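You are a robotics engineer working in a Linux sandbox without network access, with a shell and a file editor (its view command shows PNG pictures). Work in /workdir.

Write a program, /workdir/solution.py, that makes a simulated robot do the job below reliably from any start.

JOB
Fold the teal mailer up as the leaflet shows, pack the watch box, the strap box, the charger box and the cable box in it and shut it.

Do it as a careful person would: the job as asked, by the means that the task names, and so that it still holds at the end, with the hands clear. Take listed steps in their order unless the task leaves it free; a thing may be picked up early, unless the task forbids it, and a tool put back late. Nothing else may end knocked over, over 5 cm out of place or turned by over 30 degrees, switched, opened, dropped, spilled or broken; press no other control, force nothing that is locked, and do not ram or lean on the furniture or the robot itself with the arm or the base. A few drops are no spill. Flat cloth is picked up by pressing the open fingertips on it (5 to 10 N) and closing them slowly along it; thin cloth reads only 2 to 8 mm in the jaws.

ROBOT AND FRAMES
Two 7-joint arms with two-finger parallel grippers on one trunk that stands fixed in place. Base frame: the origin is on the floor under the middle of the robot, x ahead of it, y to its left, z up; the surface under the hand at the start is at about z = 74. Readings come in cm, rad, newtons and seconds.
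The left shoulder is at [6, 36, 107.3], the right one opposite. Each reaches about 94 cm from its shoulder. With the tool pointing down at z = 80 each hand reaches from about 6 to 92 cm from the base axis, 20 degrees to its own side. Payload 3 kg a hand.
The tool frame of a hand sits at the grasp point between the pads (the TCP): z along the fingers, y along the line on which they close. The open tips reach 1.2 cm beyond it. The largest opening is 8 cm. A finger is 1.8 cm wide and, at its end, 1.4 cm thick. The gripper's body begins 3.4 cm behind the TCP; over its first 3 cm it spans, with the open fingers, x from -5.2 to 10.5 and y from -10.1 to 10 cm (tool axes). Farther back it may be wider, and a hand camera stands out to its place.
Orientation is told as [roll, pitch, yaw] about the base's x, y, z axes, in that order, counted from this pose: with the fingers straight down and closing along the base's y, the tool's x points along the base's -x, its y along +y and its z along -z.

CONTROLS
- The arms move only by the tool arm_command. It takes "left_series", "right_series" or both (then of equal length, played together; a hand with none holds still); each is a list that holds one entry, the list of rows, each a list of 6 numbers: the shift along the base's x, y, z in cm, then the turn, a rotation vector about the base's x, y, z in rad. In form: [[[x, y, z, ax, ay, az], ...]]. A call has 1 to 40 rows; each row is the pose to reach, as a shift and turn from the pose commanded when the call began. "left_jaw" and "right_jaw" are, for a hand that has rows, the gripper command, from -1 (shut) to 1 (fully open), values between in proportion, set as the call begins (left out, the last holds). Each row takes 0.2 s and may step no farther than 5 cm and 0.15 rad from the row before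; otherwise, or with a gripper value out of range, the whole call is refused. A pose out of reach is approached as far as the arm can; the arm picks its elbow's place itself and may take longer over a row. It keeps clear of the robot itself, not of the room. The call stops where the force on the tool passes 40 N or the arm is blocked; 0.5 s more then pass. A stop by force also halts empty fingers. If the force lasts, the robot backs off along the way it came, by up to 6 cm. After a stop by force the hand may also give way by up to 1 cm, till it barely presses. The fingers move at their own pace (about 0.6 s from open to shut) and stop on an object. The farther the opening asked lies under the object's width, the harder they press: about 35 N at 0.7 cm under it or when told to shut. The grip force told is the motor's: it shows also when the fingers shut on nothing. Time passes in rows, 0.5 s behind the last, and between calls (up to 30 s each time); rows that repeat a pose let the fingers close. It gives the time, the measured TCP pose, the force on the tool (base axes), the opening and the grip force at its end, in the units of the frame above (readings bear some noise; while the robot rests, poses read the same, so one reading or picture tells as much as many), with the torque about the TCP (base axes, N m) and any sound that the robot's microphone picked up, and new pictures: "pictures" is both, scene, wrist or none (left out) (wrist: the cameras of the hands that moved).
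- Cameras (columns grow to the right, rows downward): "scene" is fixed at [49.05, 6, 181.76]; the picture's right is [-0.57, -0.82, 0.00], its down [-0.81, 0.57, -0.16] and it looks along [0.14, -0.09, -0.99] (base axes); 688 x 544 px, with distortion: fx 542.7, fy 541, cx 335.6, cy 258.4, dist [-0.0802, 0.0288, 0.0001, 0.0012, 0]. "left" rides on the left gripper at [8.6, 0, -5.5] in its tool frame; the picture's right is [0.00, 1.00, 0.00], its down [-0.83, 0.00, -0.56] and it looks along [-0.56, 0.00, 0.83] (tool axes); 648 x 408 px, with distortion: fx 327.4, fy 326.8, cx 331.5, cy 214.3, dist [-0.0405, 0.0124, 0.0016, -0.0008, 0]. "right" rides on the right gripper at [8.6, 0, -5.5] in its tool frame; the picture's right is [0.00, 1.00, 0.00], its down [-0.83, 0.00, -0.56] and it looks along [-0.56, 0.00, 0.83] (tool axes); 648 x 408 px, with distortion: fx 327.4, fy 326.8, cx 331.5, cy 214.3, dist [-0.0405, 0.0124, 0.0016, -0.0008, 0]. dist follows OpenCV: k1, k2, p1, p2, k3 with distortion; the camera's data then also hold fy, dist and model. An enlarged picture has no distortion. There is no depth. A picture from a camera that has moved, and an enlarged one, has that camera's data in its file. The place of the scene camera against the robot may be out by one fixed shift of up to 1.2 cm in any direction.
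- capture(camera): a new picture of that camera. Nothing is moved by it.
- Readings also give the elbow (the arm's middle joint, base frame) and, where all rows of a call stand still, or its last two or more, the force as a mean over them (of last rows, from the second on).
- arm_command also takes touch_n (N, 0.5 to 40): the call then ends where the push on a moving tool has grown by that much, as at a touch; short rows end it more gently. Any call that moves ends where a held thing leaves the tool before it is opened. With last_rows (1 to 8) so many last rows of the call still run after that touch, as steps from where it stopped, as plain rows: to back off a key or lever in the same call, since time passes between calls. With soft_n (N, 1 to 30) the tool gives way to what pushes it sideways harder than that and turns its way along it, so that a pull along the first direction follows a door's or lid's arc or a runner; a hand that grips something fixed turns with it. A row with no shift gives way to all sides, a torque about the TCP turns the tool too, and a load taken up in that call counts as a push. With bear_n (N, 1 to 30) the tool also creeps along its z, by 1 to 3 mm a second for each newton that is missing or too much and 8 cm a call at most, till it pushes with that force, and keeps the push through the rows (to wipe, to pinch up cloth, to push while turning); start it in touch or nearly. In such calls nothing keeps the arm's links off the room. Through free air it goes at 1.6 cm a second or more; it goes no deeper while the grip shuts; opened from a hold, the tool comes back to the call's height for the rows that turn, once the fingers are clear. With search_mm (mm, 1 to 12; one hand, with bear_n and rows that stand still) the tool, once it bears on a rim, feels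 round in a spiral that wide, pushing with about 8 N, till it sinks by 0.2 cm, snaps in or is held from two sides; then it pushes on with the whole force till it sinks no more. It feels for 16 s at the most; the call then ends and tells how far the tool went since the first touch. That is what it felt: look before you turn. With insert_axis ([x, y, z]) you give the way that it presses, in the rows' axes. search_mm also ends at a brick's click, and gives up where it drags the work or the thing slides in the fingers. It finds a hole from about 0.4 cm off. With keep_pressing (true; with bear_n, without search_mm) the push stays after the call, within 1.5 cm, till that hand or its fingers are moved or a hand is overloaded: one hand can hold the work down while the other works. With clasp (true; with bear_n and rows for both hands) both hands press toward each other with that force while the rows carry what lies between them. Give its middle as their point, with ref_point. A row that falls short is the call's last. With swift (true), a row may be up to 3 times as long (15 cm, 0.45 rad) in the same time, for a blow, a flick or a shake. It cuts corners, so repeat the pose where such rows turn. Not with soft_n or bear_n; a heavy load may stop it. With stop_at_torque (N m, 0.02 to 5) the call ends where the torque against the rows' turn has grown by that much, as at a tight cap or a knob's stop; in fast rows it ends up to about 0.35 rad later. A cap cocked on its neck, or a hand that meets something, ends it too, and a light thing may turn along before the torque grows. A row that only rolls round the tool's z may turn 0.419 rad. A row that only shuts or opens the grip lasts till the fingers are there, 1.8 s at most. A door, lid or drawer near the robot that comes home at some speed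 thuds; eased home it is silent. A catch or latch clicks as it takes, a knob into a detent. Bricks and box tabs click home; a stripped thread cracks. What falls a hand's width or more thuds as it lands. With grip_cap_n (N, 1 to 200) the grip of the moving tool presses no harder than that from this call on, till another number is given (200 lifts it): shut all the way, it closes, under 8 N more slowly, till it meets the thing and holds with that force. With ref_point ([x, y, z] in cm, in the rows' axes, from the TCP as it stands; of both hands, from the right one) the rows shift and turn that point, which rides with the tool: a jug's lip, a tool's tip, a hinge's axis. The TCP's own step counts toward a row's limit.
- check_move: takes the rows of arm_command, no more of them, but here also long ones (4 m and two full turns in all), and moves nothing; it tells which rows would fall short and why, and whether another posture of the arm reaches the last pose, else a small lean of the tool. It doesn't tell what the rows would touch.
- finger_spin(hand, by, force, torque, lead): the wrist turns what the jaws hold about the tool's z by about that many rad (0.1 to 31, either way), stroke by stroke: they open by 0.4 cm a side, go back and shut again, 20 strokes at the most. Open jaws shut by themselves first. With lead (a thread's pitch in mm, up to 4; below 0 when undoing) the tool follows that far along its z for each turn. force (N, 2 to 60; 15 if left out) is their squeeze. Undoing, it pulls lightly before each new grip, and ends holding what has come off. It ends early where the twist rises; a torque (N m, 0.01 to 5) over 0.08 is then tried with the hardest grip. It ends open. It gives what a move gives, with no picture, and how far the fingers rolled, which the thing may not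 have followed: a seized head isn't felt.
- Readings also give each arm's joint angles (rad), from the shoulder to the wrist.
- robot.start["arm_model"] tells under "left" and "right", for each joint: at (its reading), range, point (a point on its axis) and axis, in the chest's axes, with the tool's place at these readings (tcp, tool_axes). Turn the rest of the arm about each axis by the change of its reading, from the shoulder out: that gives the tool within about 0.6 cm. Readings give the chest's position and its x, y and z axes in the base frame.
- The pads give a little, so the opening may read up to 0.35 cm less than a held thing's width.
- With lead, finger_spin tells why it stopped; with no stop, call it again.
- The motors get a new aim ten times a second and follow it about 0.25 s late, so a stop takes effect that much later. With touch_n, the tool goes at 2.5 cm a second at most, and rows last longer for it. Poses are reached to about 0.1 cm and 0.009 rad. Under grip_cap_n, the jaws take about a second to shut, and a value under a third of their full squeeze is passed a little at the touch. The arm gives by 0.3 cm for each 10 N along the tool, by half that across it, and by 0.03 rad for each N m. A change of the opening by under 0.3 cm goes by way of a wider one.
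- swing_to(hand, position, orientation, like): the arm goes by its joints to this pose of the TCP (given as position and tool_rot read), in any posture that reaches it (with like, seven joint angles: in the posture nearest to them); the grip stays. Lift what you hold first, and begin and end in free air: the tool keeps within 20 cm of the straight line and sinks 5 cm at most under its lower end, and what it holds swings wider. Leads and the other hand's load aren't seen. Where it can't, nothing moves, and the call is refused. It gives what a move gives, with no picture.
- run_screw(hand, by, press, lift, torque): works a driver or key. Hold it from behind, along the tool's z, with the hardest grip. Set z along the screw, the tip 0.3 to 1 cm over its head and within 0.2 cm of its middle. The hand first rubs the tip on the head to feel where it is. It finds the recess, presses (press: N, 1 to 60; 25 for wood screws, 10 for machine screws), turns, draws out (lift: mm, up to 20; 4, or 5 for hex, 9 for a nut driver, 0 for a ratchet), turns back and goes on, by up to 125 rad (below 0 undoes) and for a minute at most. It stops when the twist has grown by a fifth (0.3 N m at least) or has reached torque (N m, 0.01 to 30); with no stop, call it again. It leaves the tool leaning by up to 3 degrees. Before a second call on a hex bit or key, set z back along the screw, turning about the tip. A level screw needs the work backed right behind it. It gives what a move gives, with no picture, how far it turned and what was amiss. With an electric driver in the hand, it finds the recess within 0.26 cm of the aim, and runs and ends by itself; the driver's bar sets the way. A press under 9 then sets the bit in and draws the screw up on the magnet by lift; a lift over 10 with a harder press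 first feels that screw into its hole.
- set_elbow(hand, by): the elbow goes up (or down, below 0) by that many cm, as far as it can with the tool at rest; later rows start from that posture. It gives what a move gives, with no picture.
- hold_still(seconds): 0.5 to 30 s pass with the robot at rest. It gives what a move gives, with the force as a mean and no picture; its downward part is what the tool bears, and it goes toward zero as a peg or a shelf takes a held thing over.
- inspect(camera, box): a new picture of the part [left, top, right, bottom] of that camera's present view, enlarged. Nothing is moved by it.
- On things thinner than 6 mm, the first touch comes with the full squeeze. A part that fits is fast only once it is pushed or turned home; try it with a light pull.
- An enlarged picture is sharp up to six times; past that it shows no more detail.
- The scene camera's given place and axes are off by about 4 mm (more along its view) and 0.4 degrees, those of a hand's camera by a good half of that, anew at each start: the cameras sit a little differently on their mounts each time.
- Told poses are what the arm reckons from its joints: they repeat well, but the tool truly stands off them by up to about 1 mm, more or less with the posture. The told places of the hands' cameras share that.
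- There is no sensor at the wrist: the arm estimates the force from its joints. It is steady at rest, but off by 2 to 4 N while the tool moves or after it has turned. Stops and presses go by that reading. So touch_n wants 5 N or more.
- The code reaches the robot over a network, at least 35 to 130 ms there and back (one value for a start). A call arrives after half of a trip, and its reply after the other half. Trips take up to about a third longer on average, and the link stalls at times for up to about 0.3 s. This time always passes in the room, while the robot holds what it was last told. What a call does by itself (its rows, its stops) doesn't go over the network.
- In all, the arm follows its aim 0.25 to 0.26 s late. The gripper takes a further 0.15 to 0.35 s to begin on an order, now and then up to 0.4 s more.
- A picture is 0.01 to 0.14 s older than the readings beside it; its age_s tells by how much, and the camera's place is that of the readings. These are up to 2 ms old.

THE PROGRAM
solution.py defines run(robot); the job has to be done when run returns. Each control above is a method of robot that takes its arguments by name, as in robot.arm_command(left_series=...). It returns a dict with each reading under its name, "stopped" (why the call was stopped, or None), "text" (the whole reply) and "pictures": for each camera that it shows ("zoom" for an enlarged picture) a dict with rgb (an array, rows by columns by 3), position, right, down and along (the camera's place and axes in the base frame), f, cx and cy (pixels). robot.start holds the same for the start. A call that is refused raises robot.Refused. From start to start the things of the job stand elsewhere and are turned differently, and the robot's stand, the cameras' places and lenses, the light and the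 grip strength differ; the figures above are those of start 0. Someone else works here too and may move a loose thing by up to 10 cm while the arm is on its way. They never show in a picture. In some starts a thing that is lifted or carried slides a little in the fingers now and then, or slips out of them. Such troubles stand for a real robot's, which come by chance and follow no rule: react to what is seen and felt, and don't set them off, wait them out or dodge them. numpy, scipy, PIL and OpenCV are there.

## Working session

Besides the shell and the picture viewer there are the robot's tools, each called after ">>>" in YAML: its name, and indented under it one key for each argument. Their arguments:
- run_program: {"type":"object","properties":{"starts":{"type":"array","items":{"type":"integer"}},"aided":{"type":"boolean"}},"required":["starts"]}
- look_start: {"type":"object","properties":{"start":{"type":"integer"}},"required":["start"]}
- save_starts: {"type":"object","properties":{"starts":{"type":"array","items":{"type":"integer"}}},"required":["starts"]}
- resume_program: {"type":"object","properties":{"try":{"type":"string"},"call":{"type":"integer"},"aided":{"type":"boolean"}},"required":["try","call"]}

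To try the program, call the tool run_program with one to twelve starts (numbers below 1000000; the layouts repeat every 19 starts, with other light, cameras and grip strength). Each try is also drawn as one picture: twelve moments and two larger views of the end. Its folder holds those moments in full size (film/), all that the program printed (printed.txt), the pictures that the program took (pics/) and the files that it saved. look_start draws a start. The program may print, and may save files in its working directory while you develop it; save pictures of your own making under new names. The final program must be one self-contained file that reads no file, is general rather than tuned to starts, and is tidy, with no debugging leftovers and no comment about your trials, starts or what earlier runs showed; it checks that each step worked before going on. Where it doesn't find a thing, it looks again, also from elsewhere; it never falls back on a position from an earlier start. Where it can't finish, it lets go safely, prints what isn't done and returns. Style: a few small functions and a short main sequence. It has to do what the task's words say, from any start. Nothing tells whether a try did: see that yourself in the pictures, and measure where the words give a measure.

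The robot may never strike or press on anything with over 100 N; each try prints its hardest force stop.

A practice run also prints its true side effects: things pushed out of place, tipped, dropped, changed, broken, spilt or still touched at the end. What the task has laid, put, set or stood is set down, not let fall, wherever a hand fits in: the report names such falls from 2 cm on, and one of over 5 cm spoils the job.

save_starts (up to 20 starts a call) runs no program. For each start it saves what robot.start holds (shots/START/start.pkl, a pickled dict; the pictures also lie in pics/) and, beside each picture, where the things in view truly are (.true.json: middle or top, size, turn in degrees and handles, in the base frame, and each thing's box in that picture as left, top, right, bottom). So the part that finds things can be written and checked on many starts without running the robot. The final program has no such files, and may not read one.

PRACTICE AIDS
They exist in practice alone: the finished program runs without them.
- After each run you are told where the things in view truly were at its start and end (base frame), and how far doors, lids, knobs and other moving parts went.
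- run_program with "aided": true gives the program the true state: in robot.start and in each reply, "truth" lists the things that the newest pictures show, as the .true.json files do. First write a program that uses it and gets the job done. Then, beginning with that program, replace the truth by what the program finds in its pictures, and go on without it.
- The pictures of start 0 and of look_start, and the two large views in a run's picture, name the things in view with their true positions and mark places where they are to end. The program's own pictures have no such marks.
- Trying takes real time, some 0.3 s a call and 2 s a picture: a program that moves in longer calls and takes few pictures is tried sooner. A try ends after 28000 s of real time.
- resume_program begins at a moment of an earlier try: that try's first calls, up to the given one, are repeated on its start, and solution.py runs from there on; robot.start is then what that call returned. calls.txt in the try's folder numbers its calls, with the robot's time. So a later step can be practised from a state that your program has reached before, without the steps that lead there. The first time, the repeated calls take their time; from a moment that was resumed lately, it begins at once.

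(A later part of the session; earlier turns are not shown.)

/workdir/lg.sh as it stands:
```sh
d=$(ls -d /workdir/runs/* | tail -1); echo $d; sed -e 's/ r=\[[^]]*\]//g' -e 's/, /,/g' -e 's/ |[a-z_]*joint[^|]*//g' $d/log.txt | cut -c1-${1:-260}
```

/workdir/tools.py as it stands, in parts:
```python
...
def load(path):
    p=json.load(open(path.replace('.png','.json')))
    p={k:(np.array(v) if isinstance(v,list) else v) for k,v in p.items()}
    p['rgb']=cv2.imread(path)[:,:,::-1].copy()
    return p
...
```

```bash
cd /workdir; cat dev/lib1.py; cat dev/st.py; cat dev/m.py
```

```text
import json, re
import cv2
import numpy as np
from scipy.spatial.transform import Rotation as Rot

A = np.array
X, Y, Z = np.eye(3)
DOWN = np.diag([-1., 1., -1.])
SIDE = {'left': 1, 'right': -1}
OTHER = {'left': 'right', 'right': 'left'}
TIP = 1.22
TABLE = 74.0
SHORT = {'left':'L','right':'R','inner':'in','outer':'out','wall':'','front':'f','back':'b','ear':'E','lid':'lid','wing':'W','top':'top','tuck':'tuck','flap':''}


class Trouble(Exception):
    pass


def sind(a): return np.sin(np.radians(a))
def cosd(a): return np.cos(np.radians(a))
def unit(v): return A(v, float) / np.linalg.norm(v)
def turn(axis, deg): return Rot.from_rotvec(np.radians(deg) * unit(axis)).as_matrix()


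def hand(yaw=0, x=0, y=0):
    """Tool turned by yaw, its wrist then leaning by x and y degrees toward +x and +y."""
    lean = np.hypot(x, y)
    return (turn([-y, x, 0], lean) if lean else np.eye(3)) @ turn(Z, yaw) @ DOWN


def split(R, h):
    """The arguments of hand() that give R, with the yaw inside the wrist's range."""
    up = -R[:, 2]
    lean = np.degrees(np.arccos(np.clip(up[2], -1, 1)))
    x, y = lean * up[:2] / max(np.hypot(*up[:2]), 1e-9)
    flat = hand(0, x, y) @ DOWN
    flat = flat.T @ R @ DOWN
    middle = -70 * SIDE[h]
    return A([(np.degrees(np.arctan2(flat[1, 0], flat[0, 0])) - middle + 180) % 360 - 180 + middle, x, y])


def tip_corner(R, way, gap=0):
    """The corner of the fingertips (tool frame) that lies farthest along way."""
    corners = A([[a, b, TIP] for a in (-.9, .9) for b in (-1.4 - gap / 2, 1.4 + gap / 2)])
    depth = corners @ R.T @ way
    return corners[depth > depth.max() - .02].mean(0)


class Frame:
    def __init__(self, x, y, yaw):
        self.origin, self.yaw, self.R = A([x, y, TABLE]), yaw, turn(Z, yaw)

    def point(self, p):
        return self.origin + A(p, float) @ self.R.T

    def pose(self, p, R, tool_point=(0, 0, 0)):
        return self.point(A(p, float) - R @ A(tool_point, float)), self.R @ R


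class Rig:
    strict = True
    def __init__(s, robot):
        s.robot = robot; s.last = robot.start; s.cmd = {}; s.n = 0; s.ang = {}
        s.f = open('log.txt', 'w')
        for h in SIDE: s.sync(h)
    def log(s, *a):
        print(*a, file=s.f, flush=True)
    def pose(s, h):
        return A(s.last[h + '_position'], float), Rot.from_euler('xyz', s.last[h + '_tool_rot']).as_matrix() @ DOWN
    def sync(s, h): s.cmd[h] = s.pose(h)
    def note(s, tag, hands):
        r = s.last; s.n += 1
        t = f"#{s.n} {tag} t={r.get('time'):.1f}"
        M = truth_frame(s)
        for h in hands:
            t += f" {h[0].upper()} p={np.round((A(r[h+'_position']) - M.origin) @ M.R, 2).tolist()} F={np.round(A(r[h+'_force']) @ M.R).astype(int).tolist()}" + (f" w={r[h+'_width']}" if r[h+'_width'] > .05 else '')
        bad = ''
        if r.get('stopped'): bad += ' STOP:' + str(r['stopped'])[:90]
        for l in r['text'].split('\n'):
            if 'sound' in l or 'short' in l or 'heard' in l or 'click' in l: bad += ' |' + l[:190]
        tr = r.get('truth') or []; old = dict(s.ang)
        t += bad + ' || '
        for x in tr:
            if 'now' in x:
                k = ''.join(SHORT.get(w, w) for w in x['name'].split()[2:])
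                if abs(x['now'] - s.ang.get(k, 0)) > 1.5: t += f"{k}={x['now']:.0f} "; s.ang[k] = x['now']
        for x in tr:
            if x['name'] == 'teal mailer': t += f"M={x['centre'][0]},{x['centre'][1]},{x['yaw']+90:.0f}" + (f" tilt{x['tilt']}" if x["tilt"] else "")
        if tag != '-' or bad: s.log(t)
        else: s.ang = old
    def go(s, left=None, right=None, step=4.0, hold=0, tag='-', **kw):
        paths = {h: (p if isinstance(p, list) else [p]) for h, p in (('left', left), ('right', right)) if p is not None}
        n = max(map(len, paths.values()))
        knots = {h: [s.cmd[h]] + p + [p[-1]] * (n - len(p)) for h, p in paths.items()}
        spin = {h: [Rot.from_matrix(b[1] @ a[1].T).as_rotvec() for a, b in zip(k, k[1:])] for h, k in knots.items()}
        size = [max(max(np.linalg.norm(k[i + 1][0] - k[i][0]), np.linalg.norm(spin[h][i]) * max(step, 1) / .13) for h, k in knots.items()) + 1e-6 for i in range(n)]
        ends = np.r_[0, np.cumsum(size)]
        m = 1
        while True:
            pace = np.minimum(step, .5 * np.minimum(np.arange(1, m + 1) * 2, np.arange(m, 0, -1) ** 1.5))
            if pace.sum() >= ends[-1]: break
            m += 1
        rows = {h: [] for h in paths}
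        for u in np.interp(np.cumsum(pace) / pace.sum() * ends[-1], ends, np.arange(n + 1)):
            i = min(int(u), n - 1); f = u - i
            for h, k in knots.items():
                rows[h].append((k[i][0] + f * (k[i + 1][0] - k[i][0]), Rot.from_rotvec(f * spin[h][i]).as_matrix() @ k[i][1]))
        for h in rows: rows[h] += [rows[h][-1]] * hold
        for i in range(0, len(next(iter(rows.values()))), 40):
            ser = {h + '_series': [[[*map(float, p - s.cmd[h][0]), *map(float, Rot.from_matrix(R @ s.cmd[h][1].T).as_rotvec())] for p, R in r[i:i + 40]]] for h, r in rows.items()}
            s.last = s.robot.arm_command(**ser, **kw)
            s.note(tag, list(paths))
            for h, r in rows.items():
                s.cmd[h] = r[i:i + 40][-1]
                if s.last['stopped'] or 'bear_n' in kw or 'soft_n' in kw or 'short by' in s.last['text']: s.sync(h)
            miss = [float(a) > .4 or float(b) > .05 for a, b in re.findall(r'short by ([\d.]+) cm and ([\d.]+) rad', s.last['text'])]
            if (s.last['stopped'] and 'touch_n' not in kw or any(miss)) and s.strict: raise Trouble('stop')
            if s.last['stopped']: break
        return s.last
    def move(s, h, path, jaw=None, **kw):
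        if jaw is not None: kw[h + '_jaw'] = float(np.clip(jaw / 4 - 1, -1, 1))
        return s.go(**{h: path}, **kw)
    def route(s, h, goal, top):
        (p, R), (q, S) = s.cmd[h], goal
        a, b = split(R, h), split(S, h)
        z = max(p[2], q[2], TABLE + top)
        knots = [(A([*(p + u * (q - p))[:2], z]), hand(*(a + u * (b - a)))) for u in np.linspace(0, 1, 7)]
        return knots + [goal]
    def travel(s, top=10, jaws={}, tag='-', **goals):
        return s.go(**{h: s.route(h, q, top) for h, q in goals.items()}, **{h + '_jaw': float(w / 4 - 1) for h, w in jaws.items()}, tag=tag)
    def check(s, tag='', **paths):
        ser = {}
        n = max(len(p) for p in paths.values())
        for h, p in paths.items():
            p = p + [p[-1]] * (n - len(p))
            ser[h + '_series'] = [[[*map(float, q - s.cmd[h][0]), *map(float, Rot.from_matrix(R @ s.cmd[h][1].T).as_rotvec())] for q, R in p]]
        try: t = s.robot.check_move(**ser)['text']
        except s.robot.Refused as e: t = 'REFUSED ' + str(e)
        s.n += 1; s.log('CHECK', tag, t.replace('\n', ' | ')[:600])
    def shift(s, h, d, **kw):
        return s.move(h, (s.cmd[h][0] + A(d), s.cmd[h][1]), **kw)
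    def still(s, t, tag='-'):
        s.last = s.robot.hold_still(seconds=t); s.note(tag, []); return s.last
    def snap(s, cam):
        r = s.robot.capture(camera=cam); s.n += 1; return r['pictures'][cam]
    def zoom(s, cam, box):
        r = s.robot.inspect(camera=cam, box=box); s.n += 1; return r['pictures']['zoom']
    def peek(s, half=26):
        c = s.robot.start.get('pictures', {}).get('scene') or getattr(s, 'cam', None) or s.snap('scene')
        s.cam = c
        d = truth_frame(s).point([2, 0, 4]) - A(c['position']); z = d @ A(c['along'])
        u, v, r = c['cx'] + c['f'] * (d @ A(c['right'])) / z, c['cy'] + c['f'] * (d @ A(c['down'])) / z, c['f'] * half / z
        s.zoom('scene', [max(0, int(u - r)), max(0, int(v - r)), min(int(u + r), c['rgb'].shape[1]), min(int(v + r), c['rgb'].shape[0])])


def truth_frame(g):
    for t in g.last.get('truth') or []:
        if t['name'] == 'teal mailer': g.M = Frame(*t['centre'][:2], t['yaw'] + 90)
    return getattr(g, 'M', Frame(0, 0, 0))


def run(robot):
    g = Rig(robot)
    try: main(g)
    except Trouble as e: g.log('HALT', e); g.peek()


HX, HY, WALL, CARD, MID = 5.65, 9.3, 5.8, .28, .14


def up(pose, dz):
    return pose[0] + dz * Z, pose[1]


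def rest_pose(h):
    return A([50, 36 * SIDE[h], 102.]), hand(-40 * SIDE[h])


GRIPS = [((0, 18.5), (0, -18.5)), ((24.8, 0), (-8.3, 0)), ((18, 10.6), (-8.3, -11.3)), ((18, -10.6), (-8.3, 11.3))]


def plan_stroke(M, goal, front=49):
    """The two spots to press and their tracks for the longest stroke toward the goal."""
    hub, best = A([5, 0, 0]), None
    spin = (goal.yaw - M.yaw + 180) % 360 - 180
    for share in np.linspace(1, .1, 10):
        for pair in GRIPS + [p[::-1] for p in GRIPS]:
            left, right = (A([M.point(hub) + u * (goal.point(hub) - M.point(hub)) + turn(Z, M.yaw + u * share * spin) @ ([*p, CARD] - hub)
                              for u in np.linspace(0, 1, 9)]) for p in pair)
            room = min(min(left[:, 0].min(), right[:, 0].min()) - front - 1.5, (left - right)[:, 1].min() - 22,
                       77 - np.hypot(*(left[:, :2] - [6, 36]).T).max(), 77 - np.hypot(*(right[:, :2] - [6, -36]).T).max())
            score = 10 * min(room, 0) + 10 * share + .1 * room
            if best is None or score > best[0]:
                best = score, dict(left=left, right=right)
    return best[1]


def drag_stroke(g, M, goal, front):
    paths = {}
    for h, track in plan_stroke(M, goal, front).items():
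        R = hand(-83 * SIDE[h], -8, 14 * SIDE[h])
        paths[h] = [(p - R @ tip_corner(R, -Z), R) for p in track]
    g.travel(top=6, jaws={'left': 0, 'right': 0}, **{h: up(p[0], 1.5) for h, p in paths.items()})
    g.go(**{h: up(p[0], -.3) for h, p in paths.items()}, step=1, tag='press')
    g.go(**{h: [up(q, -.3) for q in p[1:]] for h, p in paths.items()}, step=.8, tag='drag')
    g.go(**{h: up(g.cmd[h], 4) for h in SIDE}, tag='lifted')


def hold_down(g, h, M, spot, R, force=15, gap=0, top=10, height=CARD):
    pose = M.pose([*spot, CARD], R, tip_corner(R, -Z, gap))
    g.travel(top=top, jaws={h: gap}, **{h: up(pose, height + 1.5)})
    g.move(h, up(pose, .25), step=.7)
    g.move(h, g.cmd[h], hold=6, bear_n=force, insert_axis=[0, 0, -1], keep_pressing=True, tag='hold')


def let_go(g, h, dz=4):
    g.shift(h, dz * Z, step=2, tag='off')
    g.sync(h)


def press_pose(M, hinge, along, normal, r, R):
    """The fingertips' leading corner on the outer face of a panel, r from its crease."""
    return M.pose(A(hinge, float) + r * along - MID * normal, R, tip_corner(R, normal))


def arc(a, b, n=6):
    return np.linspace(a, b, n)


def edge_pose(M, hinge, reach, a, y, lean, depth, feed):
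    """The left finger's side against the front edge of a part that stands at angle a, its tip depth below it."""
    edge = A([hinge - reach * cosd(a) - MID * sind(a) + feed, y, reach * sind(a) + MID * (1 - cosd(a))])
    return M.pose(edge, hand(0, -lean), (-.9, 0, TIP - depth))


def tilt_base(g, M):
    hold_down(g, 'right', M, (7, -1), hand(0, 20, -10), force=13)
    lift = lambda a, feed=.4: edge_pose(M, HX, 2 * HX + WALL, a, 3, 20, 2.6, feed)
    g.travel(top=6, jaws={'left': 0}, left=up(lift(0, -1), 4))
    g.move('left', [lift(0, -1), lift(0)], step=1.5, tag='edge')
    g.move('left', [lift(a) for a in arc(0, 42, 8)], step=2, tag='lift')
    g.move('left', [lift(a, f) for a, f in ((34, .3), (26, 0), (20, -1.5), (20, -4))], step=2, tag='lower')
    g.shift('right', 1.8 * Z, step=.3, tag='off')
    g.sync('right')


def fold_front(g, M):
    hold_down(g, 'right', M, (-1.3, -2), hand(0, 45, -8), force=16)
    def push(a, feed=.5):
        if a <= 70:
            return edge_pose(M, -HX, WALL, a, 3, 20, np.interp(a, [0, 30, 70], [2.6, 2.6, 1.1]), feed)
        spot = [-HX - 4.7 * cosd(a) - MID * sind(a) + feed * sind(a), 3, MID + 4.7 * sind(a) - MID * cosd(a) + .4 * feed * cosd(a)]
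        return M.pose(spot, hand(0, -np.interp(a, [70, 120], [20, 30])), (-.9, 0, TIP))
    g.travel(top=6, left=up(push(0, -1), 4))
    g.move('left', [push(0, -1), push(0)], step=1.5, tag='edge')
    g.move('left', [push(a) for a in arc(0, 70, 8)], step=1, tag='70')
    g.move('left', [push(a) for a in arc(80, 140, 7)], step=1, tag='140')
    g.still(6, 'held')
    g.move('left', [push(a, 0) for a in arc(130, 80, 6)] + [push(70, -2), up(push(70, -2), 5)], step=1.5, tag='back')


def fold_back(g, M):
    hold_down(g, 'left', M, (0, 18), hand(-90, 0, 16), force=15, gap=6.5)
    let_go(g, 'right')
    def push(a, feed=.1):
        along, normal = A([cosd(a), 0, sind(a)]), A([-sind(a), 0, cosd(a)])
        spot = [HX, 3, MID] + (21.9 if a < 90 else np.interp(a, [100, 125, 145], [20, 14, 10])) * along - MID * normal - feed * X - (2.3 * Z if a < 90 else 0)
        return M.pose(spot, hand(), (.9, 0, TIP))
    g.travel(top=10, right=up(push(13, -1.2), 5))
    g.move('right', [push(13, -1.2), push(13, -.2)], step=1.5, tag='edge')
    g.move('right', [push(a, .3) for a in arc(20, 90, 8)], step=2.5, tag='90')
    g.move('right', [push(a) for a in arc(100, 153, 8)], step=2.5, tag='153')
    g.still(6, 'held')
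    g.move('right', [push(a) for a in arc(145, 90, 6)] + [push(75, -2), up(push(75, -2), 5)], step=3, tag='back')
    let_go(g, 'left')


def front_grip(M, s):
    return M.pose([-HX, 6.2 * s, 4.5], hand(-90 * s, 0, 22 * s))


def take_front(g, M, h):
    grip = front_grip(M, SIDE[h])
    g.travel(top=12, jaws={h: 4.5}, **{h: (grip[0] - 5 * grip[1][:, 2], grip[1])})
    g.move(h, grip, step=2)
    g.move(h, grip, jaw=0, hold=3, tag='pinch')


def leave_front(g, h):
    g.move(h, up(g.cmd[h], .25), jaw=3, hold=2)
    g.shift(h, -6 * g.cmd[h][1][:, 2], tag='free')


def carry(g, h, M, goal):
    g.move(h, [up(front_grip(Frame(*(A([*M.origin[:2], M.yaw]) * (1 - u) + u * A([*goal.origin[:2], goal.yaw]))), SIDE[h]), .1)
               for u in arc(0, 1)], step=1.5, tag='carried')
    g.move(h, up(front_grip(goal, SIDE[h]), -.25), step=1, tag='pressed')


def ear_pose(M, s, e, a, gap=0, back=0):
    """The finger that has turned the ear on side s of the front (e = -1) or back (e = 1) wall by a."""
    along, normal = A([-e * sind(a), s * cosd(a), 0]), A([-e * cosd(a), -s * sind(a), 0])
    spot = A([e * HX, 9 * s, 3.1]) + (3.9 if e < 0 else np.interp(a, [40, 90, 122], [3.9, 3.5, 4.3])) * along - MID * normal
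    if e < 0:
        R = hand(0, 0, 15 * s)
        return M.pose(spot, R, tip_corner(R, normal) * [1, 1, .6])
    yaw = np.clip(a, 0, 85)
    R = hand(s * (yaw - 90), -18 * sind(yaw), s * (13 + 13 * cosd(yaw)))
    return M.pose(spot + back * X, R, [np.clip((a - 85) / 20, 0, 1) * .9, s * gap / 2, .8])


def fold_ears(g, M, h):
    s = SIDE[h]
    start = ear_pose(M, s, 1, 0, 7.6, 2.2)
    g.travel(top=8, jaws={h: 7.6}, **{h: (start[0] + M.R @ [0, 7 * s, 2], start[1])})
    g.move(h, start, step=2, tag='at ear')
    g.move(h, [ear_pose(M, s, 1, a, 4) for a in arc(0, 60, 5)], jaw=4, step=1.5, tag='bE60')
    g.move(h, [ear_pose(M, s, 1, a, 4) for a in arc(75, 122, 5)], step=1.5, tag='bE122')
    g.still(6, 'held')
    g.move(h, [ear_pose(M, s, 1, a, 4) for a in arc(110, 65, 4)] + [up(ear_pose(M, s, 1, 65, 4), 4)], step=2, tag='back')
    start = ear_pose(M, s, -1, -18)
    g.travel(top=9, jaws={h: 0}, **{h: start})
    g.move(h, [ear_pose(M, s, -1, a) for a in arc(0, 130, 10)], step=1.5, tag='fE130')
    g.still(6, 'held')
    g.move(h, [ear_pose(M, s, -1, a) for a in arc(115, 60, 4)] + [up(ear_pose(M, s, -1, 60), 5)], step=2, tag='back')


def tipped(M, pose, s, a):
    """The pose when the mailer is tipped about the edge of its base opposite to side s."""
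    R, pivot = turn(M.R @ X, s * a), M.point([0, -s * HY, 0])
    return pivot + R @ (pose[0] - pivot), R @ pose[1]


def roll_side(g, M, h):
    s, holder = SIDE[h], OTHER[h]
    grip = front_grip(M, -s)
    def finger(y, z, lean, gap=0, inset=1.4, depth=0):
        return M.pose([0, s * y, z], hand(0, 0, lean * s), (0, -s * (gap / 2 + inset), TIP - depth))
    def lift(a, feed=.45):
        return finger(HY + 12.08 * cosd(a) + MID * sind(a) - feed, 12.08 * sind(a), 20, depth=1.6)
    def bend(b, gap):
        return finger(HY - 4.7 * sind(b) + MID * cosd(b) - .3, 5.94 + 4.7 * cosd(b) + MID * sind(b), 20 * max(0, 1 - b / 70), gap)
    g.travel(top=8, jaws={h: 0}, **{h: finger(23.5, 1.7, 20)})
    g.move(holder, [tipped(M, grip, s, a) for a in arc(0, 7.5, 3)], step=1, tag='tipped')
    g.move(h, finger(20.3, 1.7, 20), step=1, tag='edge')
    g.go(**{holder: [tipped(M, grip, s, a) for a in (5, 2.5)] + [up(grip, -.25)], h: [lift(a) for a in (16, 19, 22)]}, step=.8, tag='22')
    g.move(h, [lift(a) for a in arc(30, 70, 5)], step=1.5, tag='70')
    g.move(h, [finger(HY + 10.6 * cosd(a) - .2, 10.6 * sind(a), 20) for a in (80, 90)], step=1.5, tag='90')
    lock_side(g, M, h)


def lock_side(g, M, h):
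    s = SIDE[h]
    def finger(y, z, lean, gap=0, inset=1.4, depth=0):
        return M.pose([0, s * y, z], hand(0, 0, lean * s), (0, -s * (gap / 2 + inset), TIP - depth))
    def bend(b, gap):
        return finger(HY - 4.7 * sind(b) + MID * cosd(b) - .3, 5.94 + 4.7 * cosd(b) + MID * sind(b), 20 * max(0, 1 - b / 70), gap)
    g.move(h, [bend(b, 4.6) for b in arc(25, 70, 4)], jaw=4.6, step=1.5, tag='b70')
    g.move(h, [finger(5.2, z, 0, 4.6, 0) for z in (6.5, 3.6)], step=1, tag='b130')
    g.move(h, finger(6.8, 2.4, 0, 3, 0), jaw=3, step=1.5, hold=2, tag='b155')
    g.move(h, finger(8.1, 1.7, 0, 1.5, 0), jaw=1.5, step=1.5, hold=2, tag='b175')
    g.move(h, g.cmd[h], jaw=0, hold=3, tag='squeeze')
    g.move(h, g.cmd[h], jaw=3.5, hold=2, tag='open')
    g.shift(h, 7 * Z, tag='up')

def main(g):
    g.shift('left', 5 * Z)
    fold_back(g, truth_frame(g))
    g.travel(left=rest_pose('left'), right=rest_pose('right'), tag='rest')
    take_front(g, truth_frame(g), 'left')
    carry(g, 'left', truth_frame(g), Frame(60, 0, 0))
    fold_ears(g, truth_frame(g), 'right')
    roll_side(g, truth_frame(g), 'right')
    g.travel(right=rest_pose('right'), tag='rest')
    g.peek(16)
```

```bash
cd /workdir; ls runs | tail; ls runs/036_start13 runs/036_start13/pics runs/036_start13/film; sh lg.sh; cat runs/036_start13/calls.txt | tail -50 | cut -c1-150
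```

```text
027_start13
028_start13
029_start13
030_start13
031_start13
032_start13
033_start13
034_start13
035_start13
036_start13
runs/036_start13:
calls.txt
film
film.png
log.txt
pics
printed.txt
solution.py

runs/036_start13/film:
00_83s.png
01_91s.png
02_99s.png
03_113s.png
04_122s.png
05_130s.png
06_137s.png
07_150s.png
08_164s.png
09_184s.png
10_192s.png
11_192s.png

runs/036_start13/pics:
108_scene.json
108_scene.png
109_zoom.json
109_zoom.png
/workdir/runs/036_start13
#4 hold t=93.9 L p=[0.02,17.43,1.7] F=[-4,2,16] w=6.47 || f=81 b=13 M=51.6,-6.0,-11
#5 off t=95.3 R p=[-1.28,-0.8,5.29] F=[3,0,1] || M=51.6,-6.0,-11
#7 edge t=100.3 R p=[28.13,2.95,3.87] F=[2,-1,1] || M=51.6,-6.0,-11
#8 90 t=103.8 R p=[6.64,2.91,21.36] F=[2,1,3] || tuck=4 lid=11 b=82 M=51.4,-5.9,-11
#9 153 t=106.6 R p=[-2.1,2.89,6.45] F=[2,-1,13] || lid=26 LbE=-4 b=139 tuck=1 M=51.5,-5.9,-11
#10 held t=113.2 || lid=22 f=78 LbE=-12 b=142 M=51.5,-5.9,-11
#11 back t=116.6 R p=[14.49,2.86,25.17] F=[1,0,1] || LbE=-1 lid=11 b=83 M=51.5,-5.9,-11
#12 off t=118.0 L p=[0.11,17.39,5.27] F=[0,1,1] w=6.47 || M=51.5,-5.9,-11
#13 rest t=122.2 L p=[-9.45,40.81,27.92] F=[0,0,1] w=6.47 R p=[4.31,-29.89,28.0] F=[2,0,-1] || M=51.5,-5.9,-11
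#16 pinch t=129.7 L p=[-5.63,5.97,4.49] F=[-1,0,4] w=0.26 || f=90 b=79 M=51.5,-5.7,-11
#17 carried t=131.7 L p=[-5.66,5.96,4.61] F=[-1,0,2] w=0.26 || M=60.0,0.2,0
#18 pressed t=132.5 L p=[-5.7,5.98,4.48] F=[0,0,6] w=0.26 || M=60.1,0.2,0
#20 at ear t=138.5 R p=[4.22,-13.15,3.79] F=[0,-1,0] w=7.63 || M=60.1,0.1,0
#21 bE60 t=141.1 R p=[1.31,-9.61,4.14] F=[1,-1,1] w=4.03 || b=86 lid=9 M=60.1,0.1,0
#22 bE122 t=143.2 R p=[2.19,-5.13,4.5] F=[-2,-1,3] w=4.03 || b=74 M=60.1,0.2,1
#23 held t=149.8 || M=60.1,0.2,1
#24 back t=152.0 R p=[1.25,-9.17,8.12] F=[0,-1,0] w=4.03 || M=60.1,0.1,0
#26 fE130 t=157.2 R p=[-1.71,-8.17,3.46] F=[2,-2,2] || RfE=131 M=60.1,0.2,1
#27 held t=163.8 || M=60.1,0.1,0
#28 back t=165.9 R p=[-3.2,-12.57,8.42] F=[2,-1,1] || RfE=75 M=60.1,0.1,0
#30 tipped t=169.3 L p=[-5.78,6.36,5.04] F=[-2,-2,8] w=0.29 || Lout=2 Ltop=3 M=60.2,0.4,0 tilt5
#31 edge t=170.7 R p=[0.0,-22.5,2.38] F=[0,-3,3] || M=60.2,0.5,0 tilt5
#32 22 t=171.9 L p=[-5.69,6.02,4.46] F=[0,4,9] w=0.26 R p=[-0.01,-21.69,3.73] F=[1,-2,1] || Rin=9 Rtop=10 Lout=1 Rout=12 M=60.2,0.4,0
#33 70 t=174.2 R p=[-0.37,-14.52,10.55] F=[2,-2,2] || Rin=11 Rtop=30 Rout=52 RfE=86 M=60.3,0.3,1
#34 90 t=175.6 R p=[-0.34,-11.12,11.31] F=[-1,-3,3] || Rin=9 Rtop=26 Rout=74 RfE=88 M=60.3,0.3,1
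#35 b70 t=177.2 R p=[-0.15,-8.54,8.98] F=[2,-2,3] w=4.64 || Rtop=58 Rin=13 Rout=90 RfE=90 M=60.3,0.3,0
#36 b130 t=178.8 R p=[-0.09,-7.6,4.94] F=[1,0,6] w=4.64 || Rin=84 Rtop=46 M=60.3,0.3,0
#37 b155 t=181.0 R p=[0.02,-7.92,4.33] F=[-1,6,15] w=3.13 || Rin=107 Rtop=37 M=60.2,0.1,0
#38 b175 t=182.4 R p=[0.07,-8.26,4.13] F=[-5,7,25] w=2.32 || Rin=117 M=60.2,0.1,0
#39 squeeze t=184.4 R p=[0.09,-8.48,3.97] F=[-4,3,23] w=1.86 || Rtop=44 M=60.2,0.1,0
#40 open t=186.6 R p=[0.16,-8.34,4.12] F=[1,3,5] w=3.57 || Rin=108 Rtop=40 b=77 Ltop=1 M=60.2,0.1,0
#41 up t=188.2 R p=[-0.04,-8.97,9.93] F=[1,-1,1] w=3.54 || Rin=66 Rtop=29 RfE=86 Rout=50 M=60.2,0.2,0
#42 rest t=192.0 R p=[-10.16,-36.25,27.98] F=[2,0,1] w=3.54 || M=60.2,0.2,0
32 70.1 s arm_command
33 71.8 s arm_command
34 74.2 s arm_command
35 76.2 s arm_command
36 82.8 s hold_still
37 84.8 s arm_command
38 86.4 s arm_command
39 90.7 s arm_command
40 91.9 s arm_command
41 93.9 s arm_command
42 95.3 s arm_command
43 98.5 s arm_command
44 100.3 s arm_command
45 103.8 s arm_command
46 106.6 s arm_command
47 113.2 s hold_still
48 116.6 s arm_command
49 118.0 s arm_command
50 122.2 s arm_command
51 126.2 s arm_command
52 127.9 s arm_command
53 129.7 s arm_command
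54 131.7 s arm_command
55 132.5 s arm_command
56 136.6 s arm_command
57 138.5 s arm_command
58 141.1 s arm_command
59 143.2 s arm_command
60 149.8 s hold_still
61 152.0 s arm_command
62 154.6 s arm_command
63 157.2 s arm_command
64 163.8 s hold_still
65 165.9 s arm_command
66 168.3 s arm_command
67 169.3 s arm_command
68 170.7 s arm_command
69 171.9 s arm_command
70 174.2 s arm_command
71 175.6 s arm_command
72 177.2 s arm_command
73 178.8 s arm_command
74 181.0 s arm_command
75 182.4 s arm_command
76 184.4 s arm_command
77 186.6 s arm_command
78 188.2 s arm_command
79 192.0 s arm_command
80 192.1 s capture
81 192.3 s inspect
```

View /workdir/start0/pics/000_scene.png

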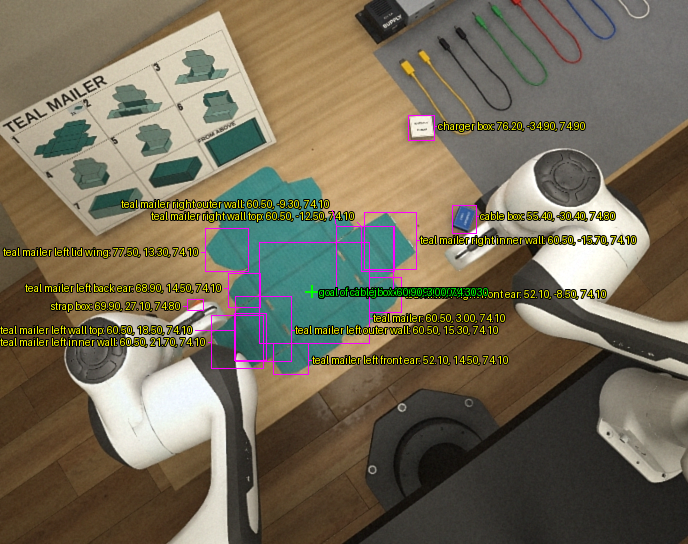

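View /workdir/runs/036_start13/pics/109_zoom.png

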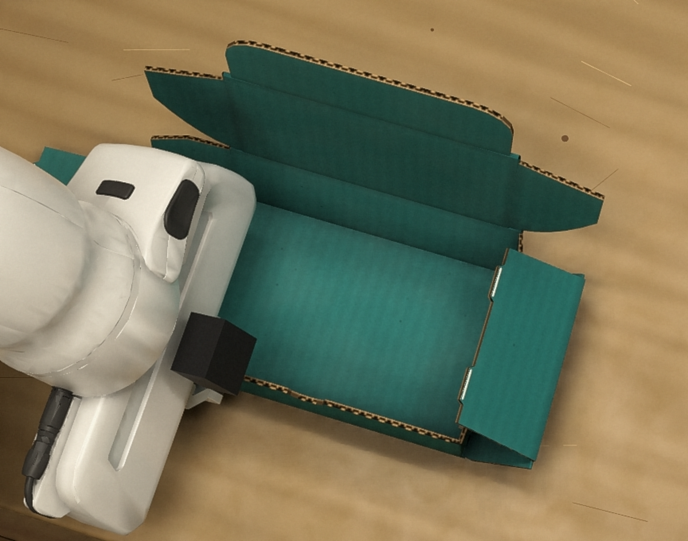

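View /workdir/runs/036_start13/film/09_184s.png

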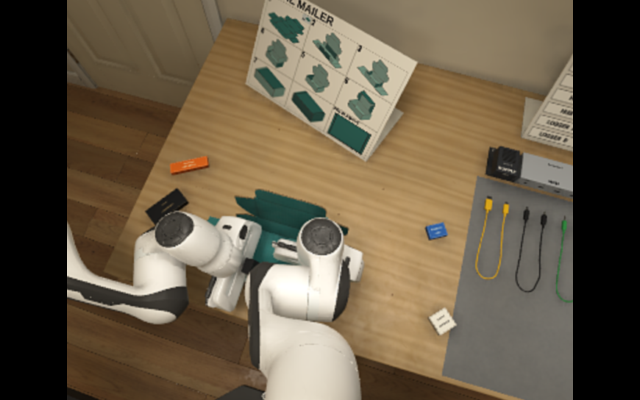

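```bash
cd /workdir; cat dev/geo.py; cat dev/kin.py; cat tools.py; cat mont.py; python3 -c "
import json
d=json.load(open('shots/13/pics/000_scene.true.json'))
print(type(d))
for t in (d if isinstance(d,list) else d.get('things',d)): print(t)
" | cut -c1-420
```

```text
import sys; sys.path.insert(0,'/workdir/dev')
from lib1 import *
# panels: name: (parent, hinge point, outward direction, polygon) in flat mailer coordinates
P={'base':(None,None,None,[(-5.65,-9.3),(5.65,-9.3),(5.65,9.3),(-5.65,9.3)]),
 'f':('base',(-5.65,0),(-1,0),[(-5.65,-9),(-11.45,-9),(-11.45,9),(-5.65,9)]),
 'b':('base',(5.65,0),(1,0),[(5.65,-9),(11.45,-9),(11.45,9),(5.65,9)]),
 'lid':('b',(11.45,0),(1,0),[(11.45,-8.2),(22.35,-8.2),(22.35,8.2),(11.45,8.2)]),
 'tuck':('lid',(22.35,0),(1,0),[(22.35,-7.73),(26,-7.73),(27.58,-6),(27.58,6),(26,7.73),(22.35,7.73)])}
for n,s in (('L',1),('R',-1)):
    for w,e in (('f',-1),('b',1)):
        P[n+w+'E']=(w,(0,9*s),(0,s),[(e*x,s*y) for x,y in [(5.95,9),(11.25,9),(11.05,11.8),(9.65,14.22),(5.95,14.22)]])
    P[n+'out']=('base',(0,9.3*s),(0,s),[(-5.78,9.3*s),(5.78,9.3*s),(5.78,15.1*s),(-5.78,15.1*s)])
    P[n+'top']=(n+'out',(0,15.1*s),(0,s),[(-5.35,15.1*s),(5.35,15.1*s),(5.35,15.8*s),(-5.35,15.8*s)])
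    P[n+'in']=(n+'top',(0,15.8*s),(0,s),[(-5.35,15.8*s),(5.35,15.8*s),(5.08,21.38*s),(-5.08,21.38*s)])
    P[n+'W']=('lid',(0,8.2*s),(0,s),[(11.7,8.2*s),(16.3,13.08*s),(20.05,13.08*s),(21.7,8.2*s)])
def fill(poly):
    poly=A(poly,np.float32); lo,hi=poly.min(0),poly.max(0)
    g=[(x,y) for x in np.arange(lo[0],hi[0],.5) for y in np.arange(lo[1],hi[1],.5) if cv2.pointPolygonTest(poly,(float(x),float(y)),False)>=0]
    for a,b in zip(poly,np.roll(poly,1,0)): g+=list(np.linspace(a,b,int(np.linalg.norm(b-a)/.2)+2))
    return np.c_[A(g),np.full(len(g),.14)]
PTS={k:fill(v[3]) for k,v in P.items()}
def place(k,pts,ang):
    while P[k][0]:
        par,h,d,_=P[k]; h=A([*h,.14]); pts=(pts-h)@turn(np.cross([*d,0],Z),ang.get(k,0)).T+h; k=par
    return pts
def parts(gap):
    b={'slab':((-2,-10.1,-10.7),(2,10.1,-3.4)),'small':((-5.2,-2,-8),(-3,2,-4.5)),'cam':((7.8,-1.3,-8),(10.9,1.3,-4.8)),
       'brk':((2,-.6,-9.5),(8,.6,-6.5)),'flange':((-4.4,-4.4,-16),(4.4,4.4,-10.7)),'wrist':((-6,-6,-26),(6,6,-16))}
    for n,s in (('+',1),('-',-1)):
        f=lambda a,c:(min(s*(a+gap/2),s*(c+gap/2)),max(s*(a+gap/2),s*(c+gap/2)))
        y=f(0,1.4); b['tip'+n]=((-.9,y[0],-.5),(.9,y[1],1.22)); y=f(1.1,2.3); b['knk'+n]=((-1,y[0],-3.4),(1,y[1],-1.2))
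    return b
def dist(pts,pose,gap):
    q=(pts-pose[0])@pose[1]; out={}
    for n,(lo,hi) in parts(gap).items():
        d=np.maximum(A(lo)-q,q-A(hi)); out[n]=(np.linalg.norm(np.maximum(d,0),axis=1)+np.minimum(d.max(1),0)).min()
    return out
def handpts(pose,gap):
    o={}
    for n,(lo,hi) in parts(gap).items():
        g=np.stack(np.meshgrid(*[np.linspace(a,b,max(2,int((b-a)/.7))) for a,b in zip(lo,hi)]),-1).reshape(-1,3); o[n]=g@pose[1].T+pose[0]
    return o
def report(pose,gap,ang,limit=.8,other=None):
    s=[]
    for k in P:
        for n,d in dist(place(k,PTS[k],ang),pose,gap).items():
            if d-.14<limit: s.append(f'{n}/{k}={d-.14:.1f}')
    hp=handpts(pose,gap)
    s+=[f'{n}/table={p[:,2].min():.1f}' for n,p in hp.items() if p[:,2].min()<limit]
    if other:
        d=min((v,m+'/'+n) for m,p in hp.items() for n,v in dist(p,*other).items()); s.append(f'hands {d[1]}={d[0]:.1f}')
    return ' '.join(s)
M0=Frame(0,0,0); M0.origin=np.zeros(3)
import pickle, numpy as np, sys
sys.path.insert(0,'/workdir/dev')
from lib1 import *
D=pickle.load(open('/workdir/shots/13/start.pkl','rb')); AM=D['arm_model']; CH=A(D['chest position'])
def fk(h,q):
    m=AM[h]; R=np.eye(3); t=np.zeros(3); pts=[]; axs=[]
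    for i in range(7):
        p,a=A(m['point'][i]),unit(m['axis'][i])
        pts.append(R@p+t+CH); axs.append(R@a)
        S=Rot.from_rotvec(a*(q[i]-m['at'][i])).as_matrix()
        t=t+R@(p-S@p); R=R@S
    T=A(m['tool_axes']).T
    return R@A(m['tcp'])+t+CH, R@T, A(pts), A(axs)
def ik(h,p,R,q=None,q3=0.08):
    m=AM[h]; q=A(m['at']) if q is None else q.copy()
    p0,R0,_,_=fk(h,q); a,b=split(R0,h),split(R,h)
    for u in list(np.linspace(0,1,12)[1:])+[1]*8:
        pt,Rt=p0+u*(p-p0),hand(*(a+u*(b-a)))
        for _ in range(3):
            pc,Rc,pts,axs=fk(h,q)
            e=np.r_[(pt-pc)/30,Rot.from_matrix(Rt@Rc.T).as_rotvec()]
            J=np.vstack([np.cross(axs,pc-pts).T/30,axs.T])
            Ji=J.T@np.linalg.inv(J@J.T+1e-4*np.eye(6))
            n=np.zeros(7); n[2]=(q3-q[2])*.5; n[4]=-q[4]*.1
            q=q+np.clip(Ji@e+(np.eye(7)-Ji@J)@n,-.3,.3)
    pc,Rc,pts,_=fk(h,q); r=A(m['range'])
    return q,np.linalg.norm(pc-p),np.minimum(q-r[:,0],r[:,1]-q),pts
if __name__=='__main__':
    for cx,cy,yaw in [(57,0,-28),(62,0,-28),(62,-5,-45),(60,0,-60),(60,-5,-60),(60,-5,-75),(60,-5,-90),(64,0,0)]:
        M=Frame(cx,cy,yaw); out=[]
        for lean in (0,25,35,45,55):
            q,e,mg,pts=ik('left',*M.pose([-12,3,2],hand(0,-lean)))
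            out.append(f'{lean}:j6={q[5]:.2f} m{mg.argmin()+1}={mg.min():.2f}'+('!' if e>.1 else ''))
        print((cx,cy,yaw),*out)
import cv2, json, numpy as np, glob
def load(path):
    p=json.load(open(path.replace('.png','.json')))
    p={k:(np.array(v) if isinstance(v,list) else v) for k,v in p.items()}
    p['rgb']=cv2.imread(path)[:,:,::-1].copy()
    return p
def project(p,P):
    d=np.asarray(P,float)-p['position']
    z=d@p['along']; x=d@p['right']/z; y=d@p['down']/z
    if 'dist' in p:
        k1,k2,p1,p2,k3=p['dist']; r2=x*x+y*y; g=1+k1*r2+k2*r2*r2+k3*r2**3
        x,y=x*g+2*p1*x*y+p2*(r2+2*x*x), y*g+p1*(r2+2*y*y)+2*p2*x*y
    return np.stack([p['cx']+p['f']*x,p['cy']+p.get('fy',p['f'])*y],-1)
def ortho(p,x0,x1,y0,y1,z,s):
    xs=x1-(np.arange(int((x1-x0)*s)))/s; ys=y1-(np.arange(int((y1-y0)*s)))/s
    X,Y=np.meshgrid(xs,ys,indexing='ij')
    uv=project(p,np.stack([X,Y,np.full_like(X,z)],-1)).astype(np.float32)
    h,w=p['rgb'].shape[:2]
    m=np.minimum(np.minimum(uv[...,0],w-1-uv[...,0]),np.minimum(uv[...,1],h-1-uv[...,1]))
    return cv2.remap(p['rgb'],uv[...,0],uv[...,1],cv2.INTER_LINEAR),m
import sys,cv2,glob,numpy as np,os
# usage: mont.py run cols width pattern...
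run=sorted(glob.glob('runs/*'))[-1] if sys.argv[1]=='last' else glob.glob('runs/%s*'%sys.argv[1])[0]
cols=int(sys.argv[2]); W=int(sys.argv[3])
fs=[]
for p in sys.argv[4:]: fs+=sorted(glob.glob(os.path.join(run,p)))
fs=[f for f in fs if not os.path.basename(f).startswith('000_')]
ims=[]
for f in fs:
    im=cv2.imread(f); im=cv2.resize(im,(W,int(im.shape[0]*W/im.shape[1])),interpolation=cv2.INTER_AREA)
    cv2.putText(im,os.path.basename(f)[:-4],(4,16),0,.55,(0,255,255),2); ims.append(im)
rows=[]
for i in range(0,len(ims),cols):
    r=ims[i:i+cols]; H=max(x.shape[0] for x in r)
    r=[np.pad(x,((0,H-x.shape[0]),(0,0),(0,0))) for x in r]
    while len(r)<cols: r.append(np.zeros_like(r[0]))
    rows.append(np.hstack(r))
cv2.imwrite('view/a.png',np.vstack(rows)); print(len(ims))
<class 'dict'>
{'name': 'teal mailer', 'centre': [60.5, -2.0, 74.1], 'size': [18.6, 11.3, 0.3], 'yaw': -90.0, 'tilt': 0, 'foot_top_z': [74.0, 74.3], 'box': [247, 311, 366, 401]}
{'name': 'watch box', 'centre': [64.2, 32.9, 74.9], 'size': [10.0, 4.8, 1.8], 'yaw': 147.0, 'tilt': 0, 'foot_top_z': [74.0, 75.8], 'box': [136, 255, 166, 280]}
{'name': 'teal mailer inside', 'top': [60.9, -2.0, 74.3], 'size': [14.2, 8.6], 'yaw': -90.0}
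{'name': 'strap box', 'centre': [76.7, 32.1, 74.8], 'size': [10.0, 2.8, 1.6], 'yaw': 120.0, 'tilt': 0, 'foot_top_z': [74.0, 75.6], 'box': [139, 212, 193, 238]}
{'name': 'charger box', 'centre': [56.8, -39.5, 74.9], 'size': [4.6, 4.6, 1.8], 'yaw': 136.0, 'tilt': 0, 'foot_top_z': [74.0, 75.8]}
{'name': 'cable box', 'centre': [77.9, -34.1, 74.8], 'size': [4.6, 3.4, 1.6], 'yaw': -60.0, 'tilt': 0, 'foot_top_z': [74.0, 75.6], 'box': [486, 302, 518, 327]}
{'name': 'teal mailer left front ear', 'centre': [52.1, 9.5, 74.1], 'handles': [[52.5, 11.5, 74.1]], 'moves': 'turns', 'axis': [1.0, 0.0, 0.0], 'pivot': [51.9, 7.0, 74.1], 'now': -0.0, 'shut_open': [90.0, 0.0], 'box': [213, 364, 248, 401]}
{'name': 'teal mailer left inner wall', 'centre': [60.5, 16.7, 74.1], 'handles': [[60.5, 18.8, 74.1]], 'moves': 'turns', 'axis': [1.0, 0.0, 0.0], 'pivot': [60.5, 13.8, 74.1], 'now': 0.0, 'shut_open': [90.0, 0.0], 'box': [199, 296, 235, 358]}
{'name': 'teal mailer left wall top', 'centre': [60.5, 13.5, 74.1], 'moves': 'turns', 'axis': [1.0, 0.0, 0.0], 'pivot': [60.5, 13.2, 74.1], 'now': 0.0, 'shut_open': [90.0, 0.0], 'box': [213, 303, 238, 359]}
{'name': 'teal mailer left outer wall', 'centre': [60.5, 10.3, 74.1], 'moves': 'turns', 'axis': [1.0, 0.0, 0.0], 'pivot': [60.5, 7.4, 74.1], 'now': -0.0, 'shut_open': [90.0, 0.0], 'box': [216, 302, 268, 371]}
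{'name': 'teal mailer right inner wall', 'centre': [60.5, -20.6, 74.1], 'handles': [[60.5, -22.7, 74.1]], 'moves': 'turns', 'axis': [-1.0, 0.0, 0.0], 'pivot': [60.5, -17.8, 74.1], 'now': 0.0, 'shut_open': [90.0, 0.0], 'box': [384, 352, 430, 415]}
{'name': 'teal mailer right wall top', 'centre': [60.5, -17.5, 74.1], 'moves': 'turns', 'axis': [-1.0, 0.0, 0.0], 'pivot': [60.5, -17.1, 74.1], 'now': 0.0, 'shut_open': [90.0, 0.0], 'box': [381, 351, 400, 410]}
{'name': 'teal mailer right front ear', 'centre': [52.1, -13.5, 74.1], 'handles': [[52.5, -15.4, 74.1]], 'moves': 'turns', 'axis': [-1.0, 0.0, 0.0], 'pivot': [51.9, -11.0, 74.1], 'now': -0.0, 'shut_open': [90.0, 0.0], 'box': [337, 402, 374, 435]}
{'name': 'teal mailer right outer wall', 'centre': [60.5, -14.2, 74.1], 'moves': 'turns', 'axis': [-1.0, 0.0, 0.0], 'pivot': [60.5, -11.3, 74.1], 'now': -0.0, 'shut_open': [90.0, 0.0], 'box': [348, 340, 398, 412]}
{'name': 'teal mailer front wall', 'centre': [52.0, -2.0, 74.1], 'moves': 'turns', 'axis': [0.0, 1.0, 0.0], 'pivot': [54.9, -2.0, 74.1], 'now': 0.0, 'shut_open': [90.0, 0.0], 'box': [237, 370, 346, 434]}
{'name': 'teal mailer left back ear', 'centre': [68.9, 9.5, 74.1], 'handles': [[68.5, 11.5, 74.1]], 'moves': 'turns', 'axis': [1.0, 0.0, 0.0], 'pivot': [69.1, 7.0, 74.1], 'now': 0.0, 'shut_open': [90.0, 0.0], 'box': [244, 281, 280, 311]}
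```

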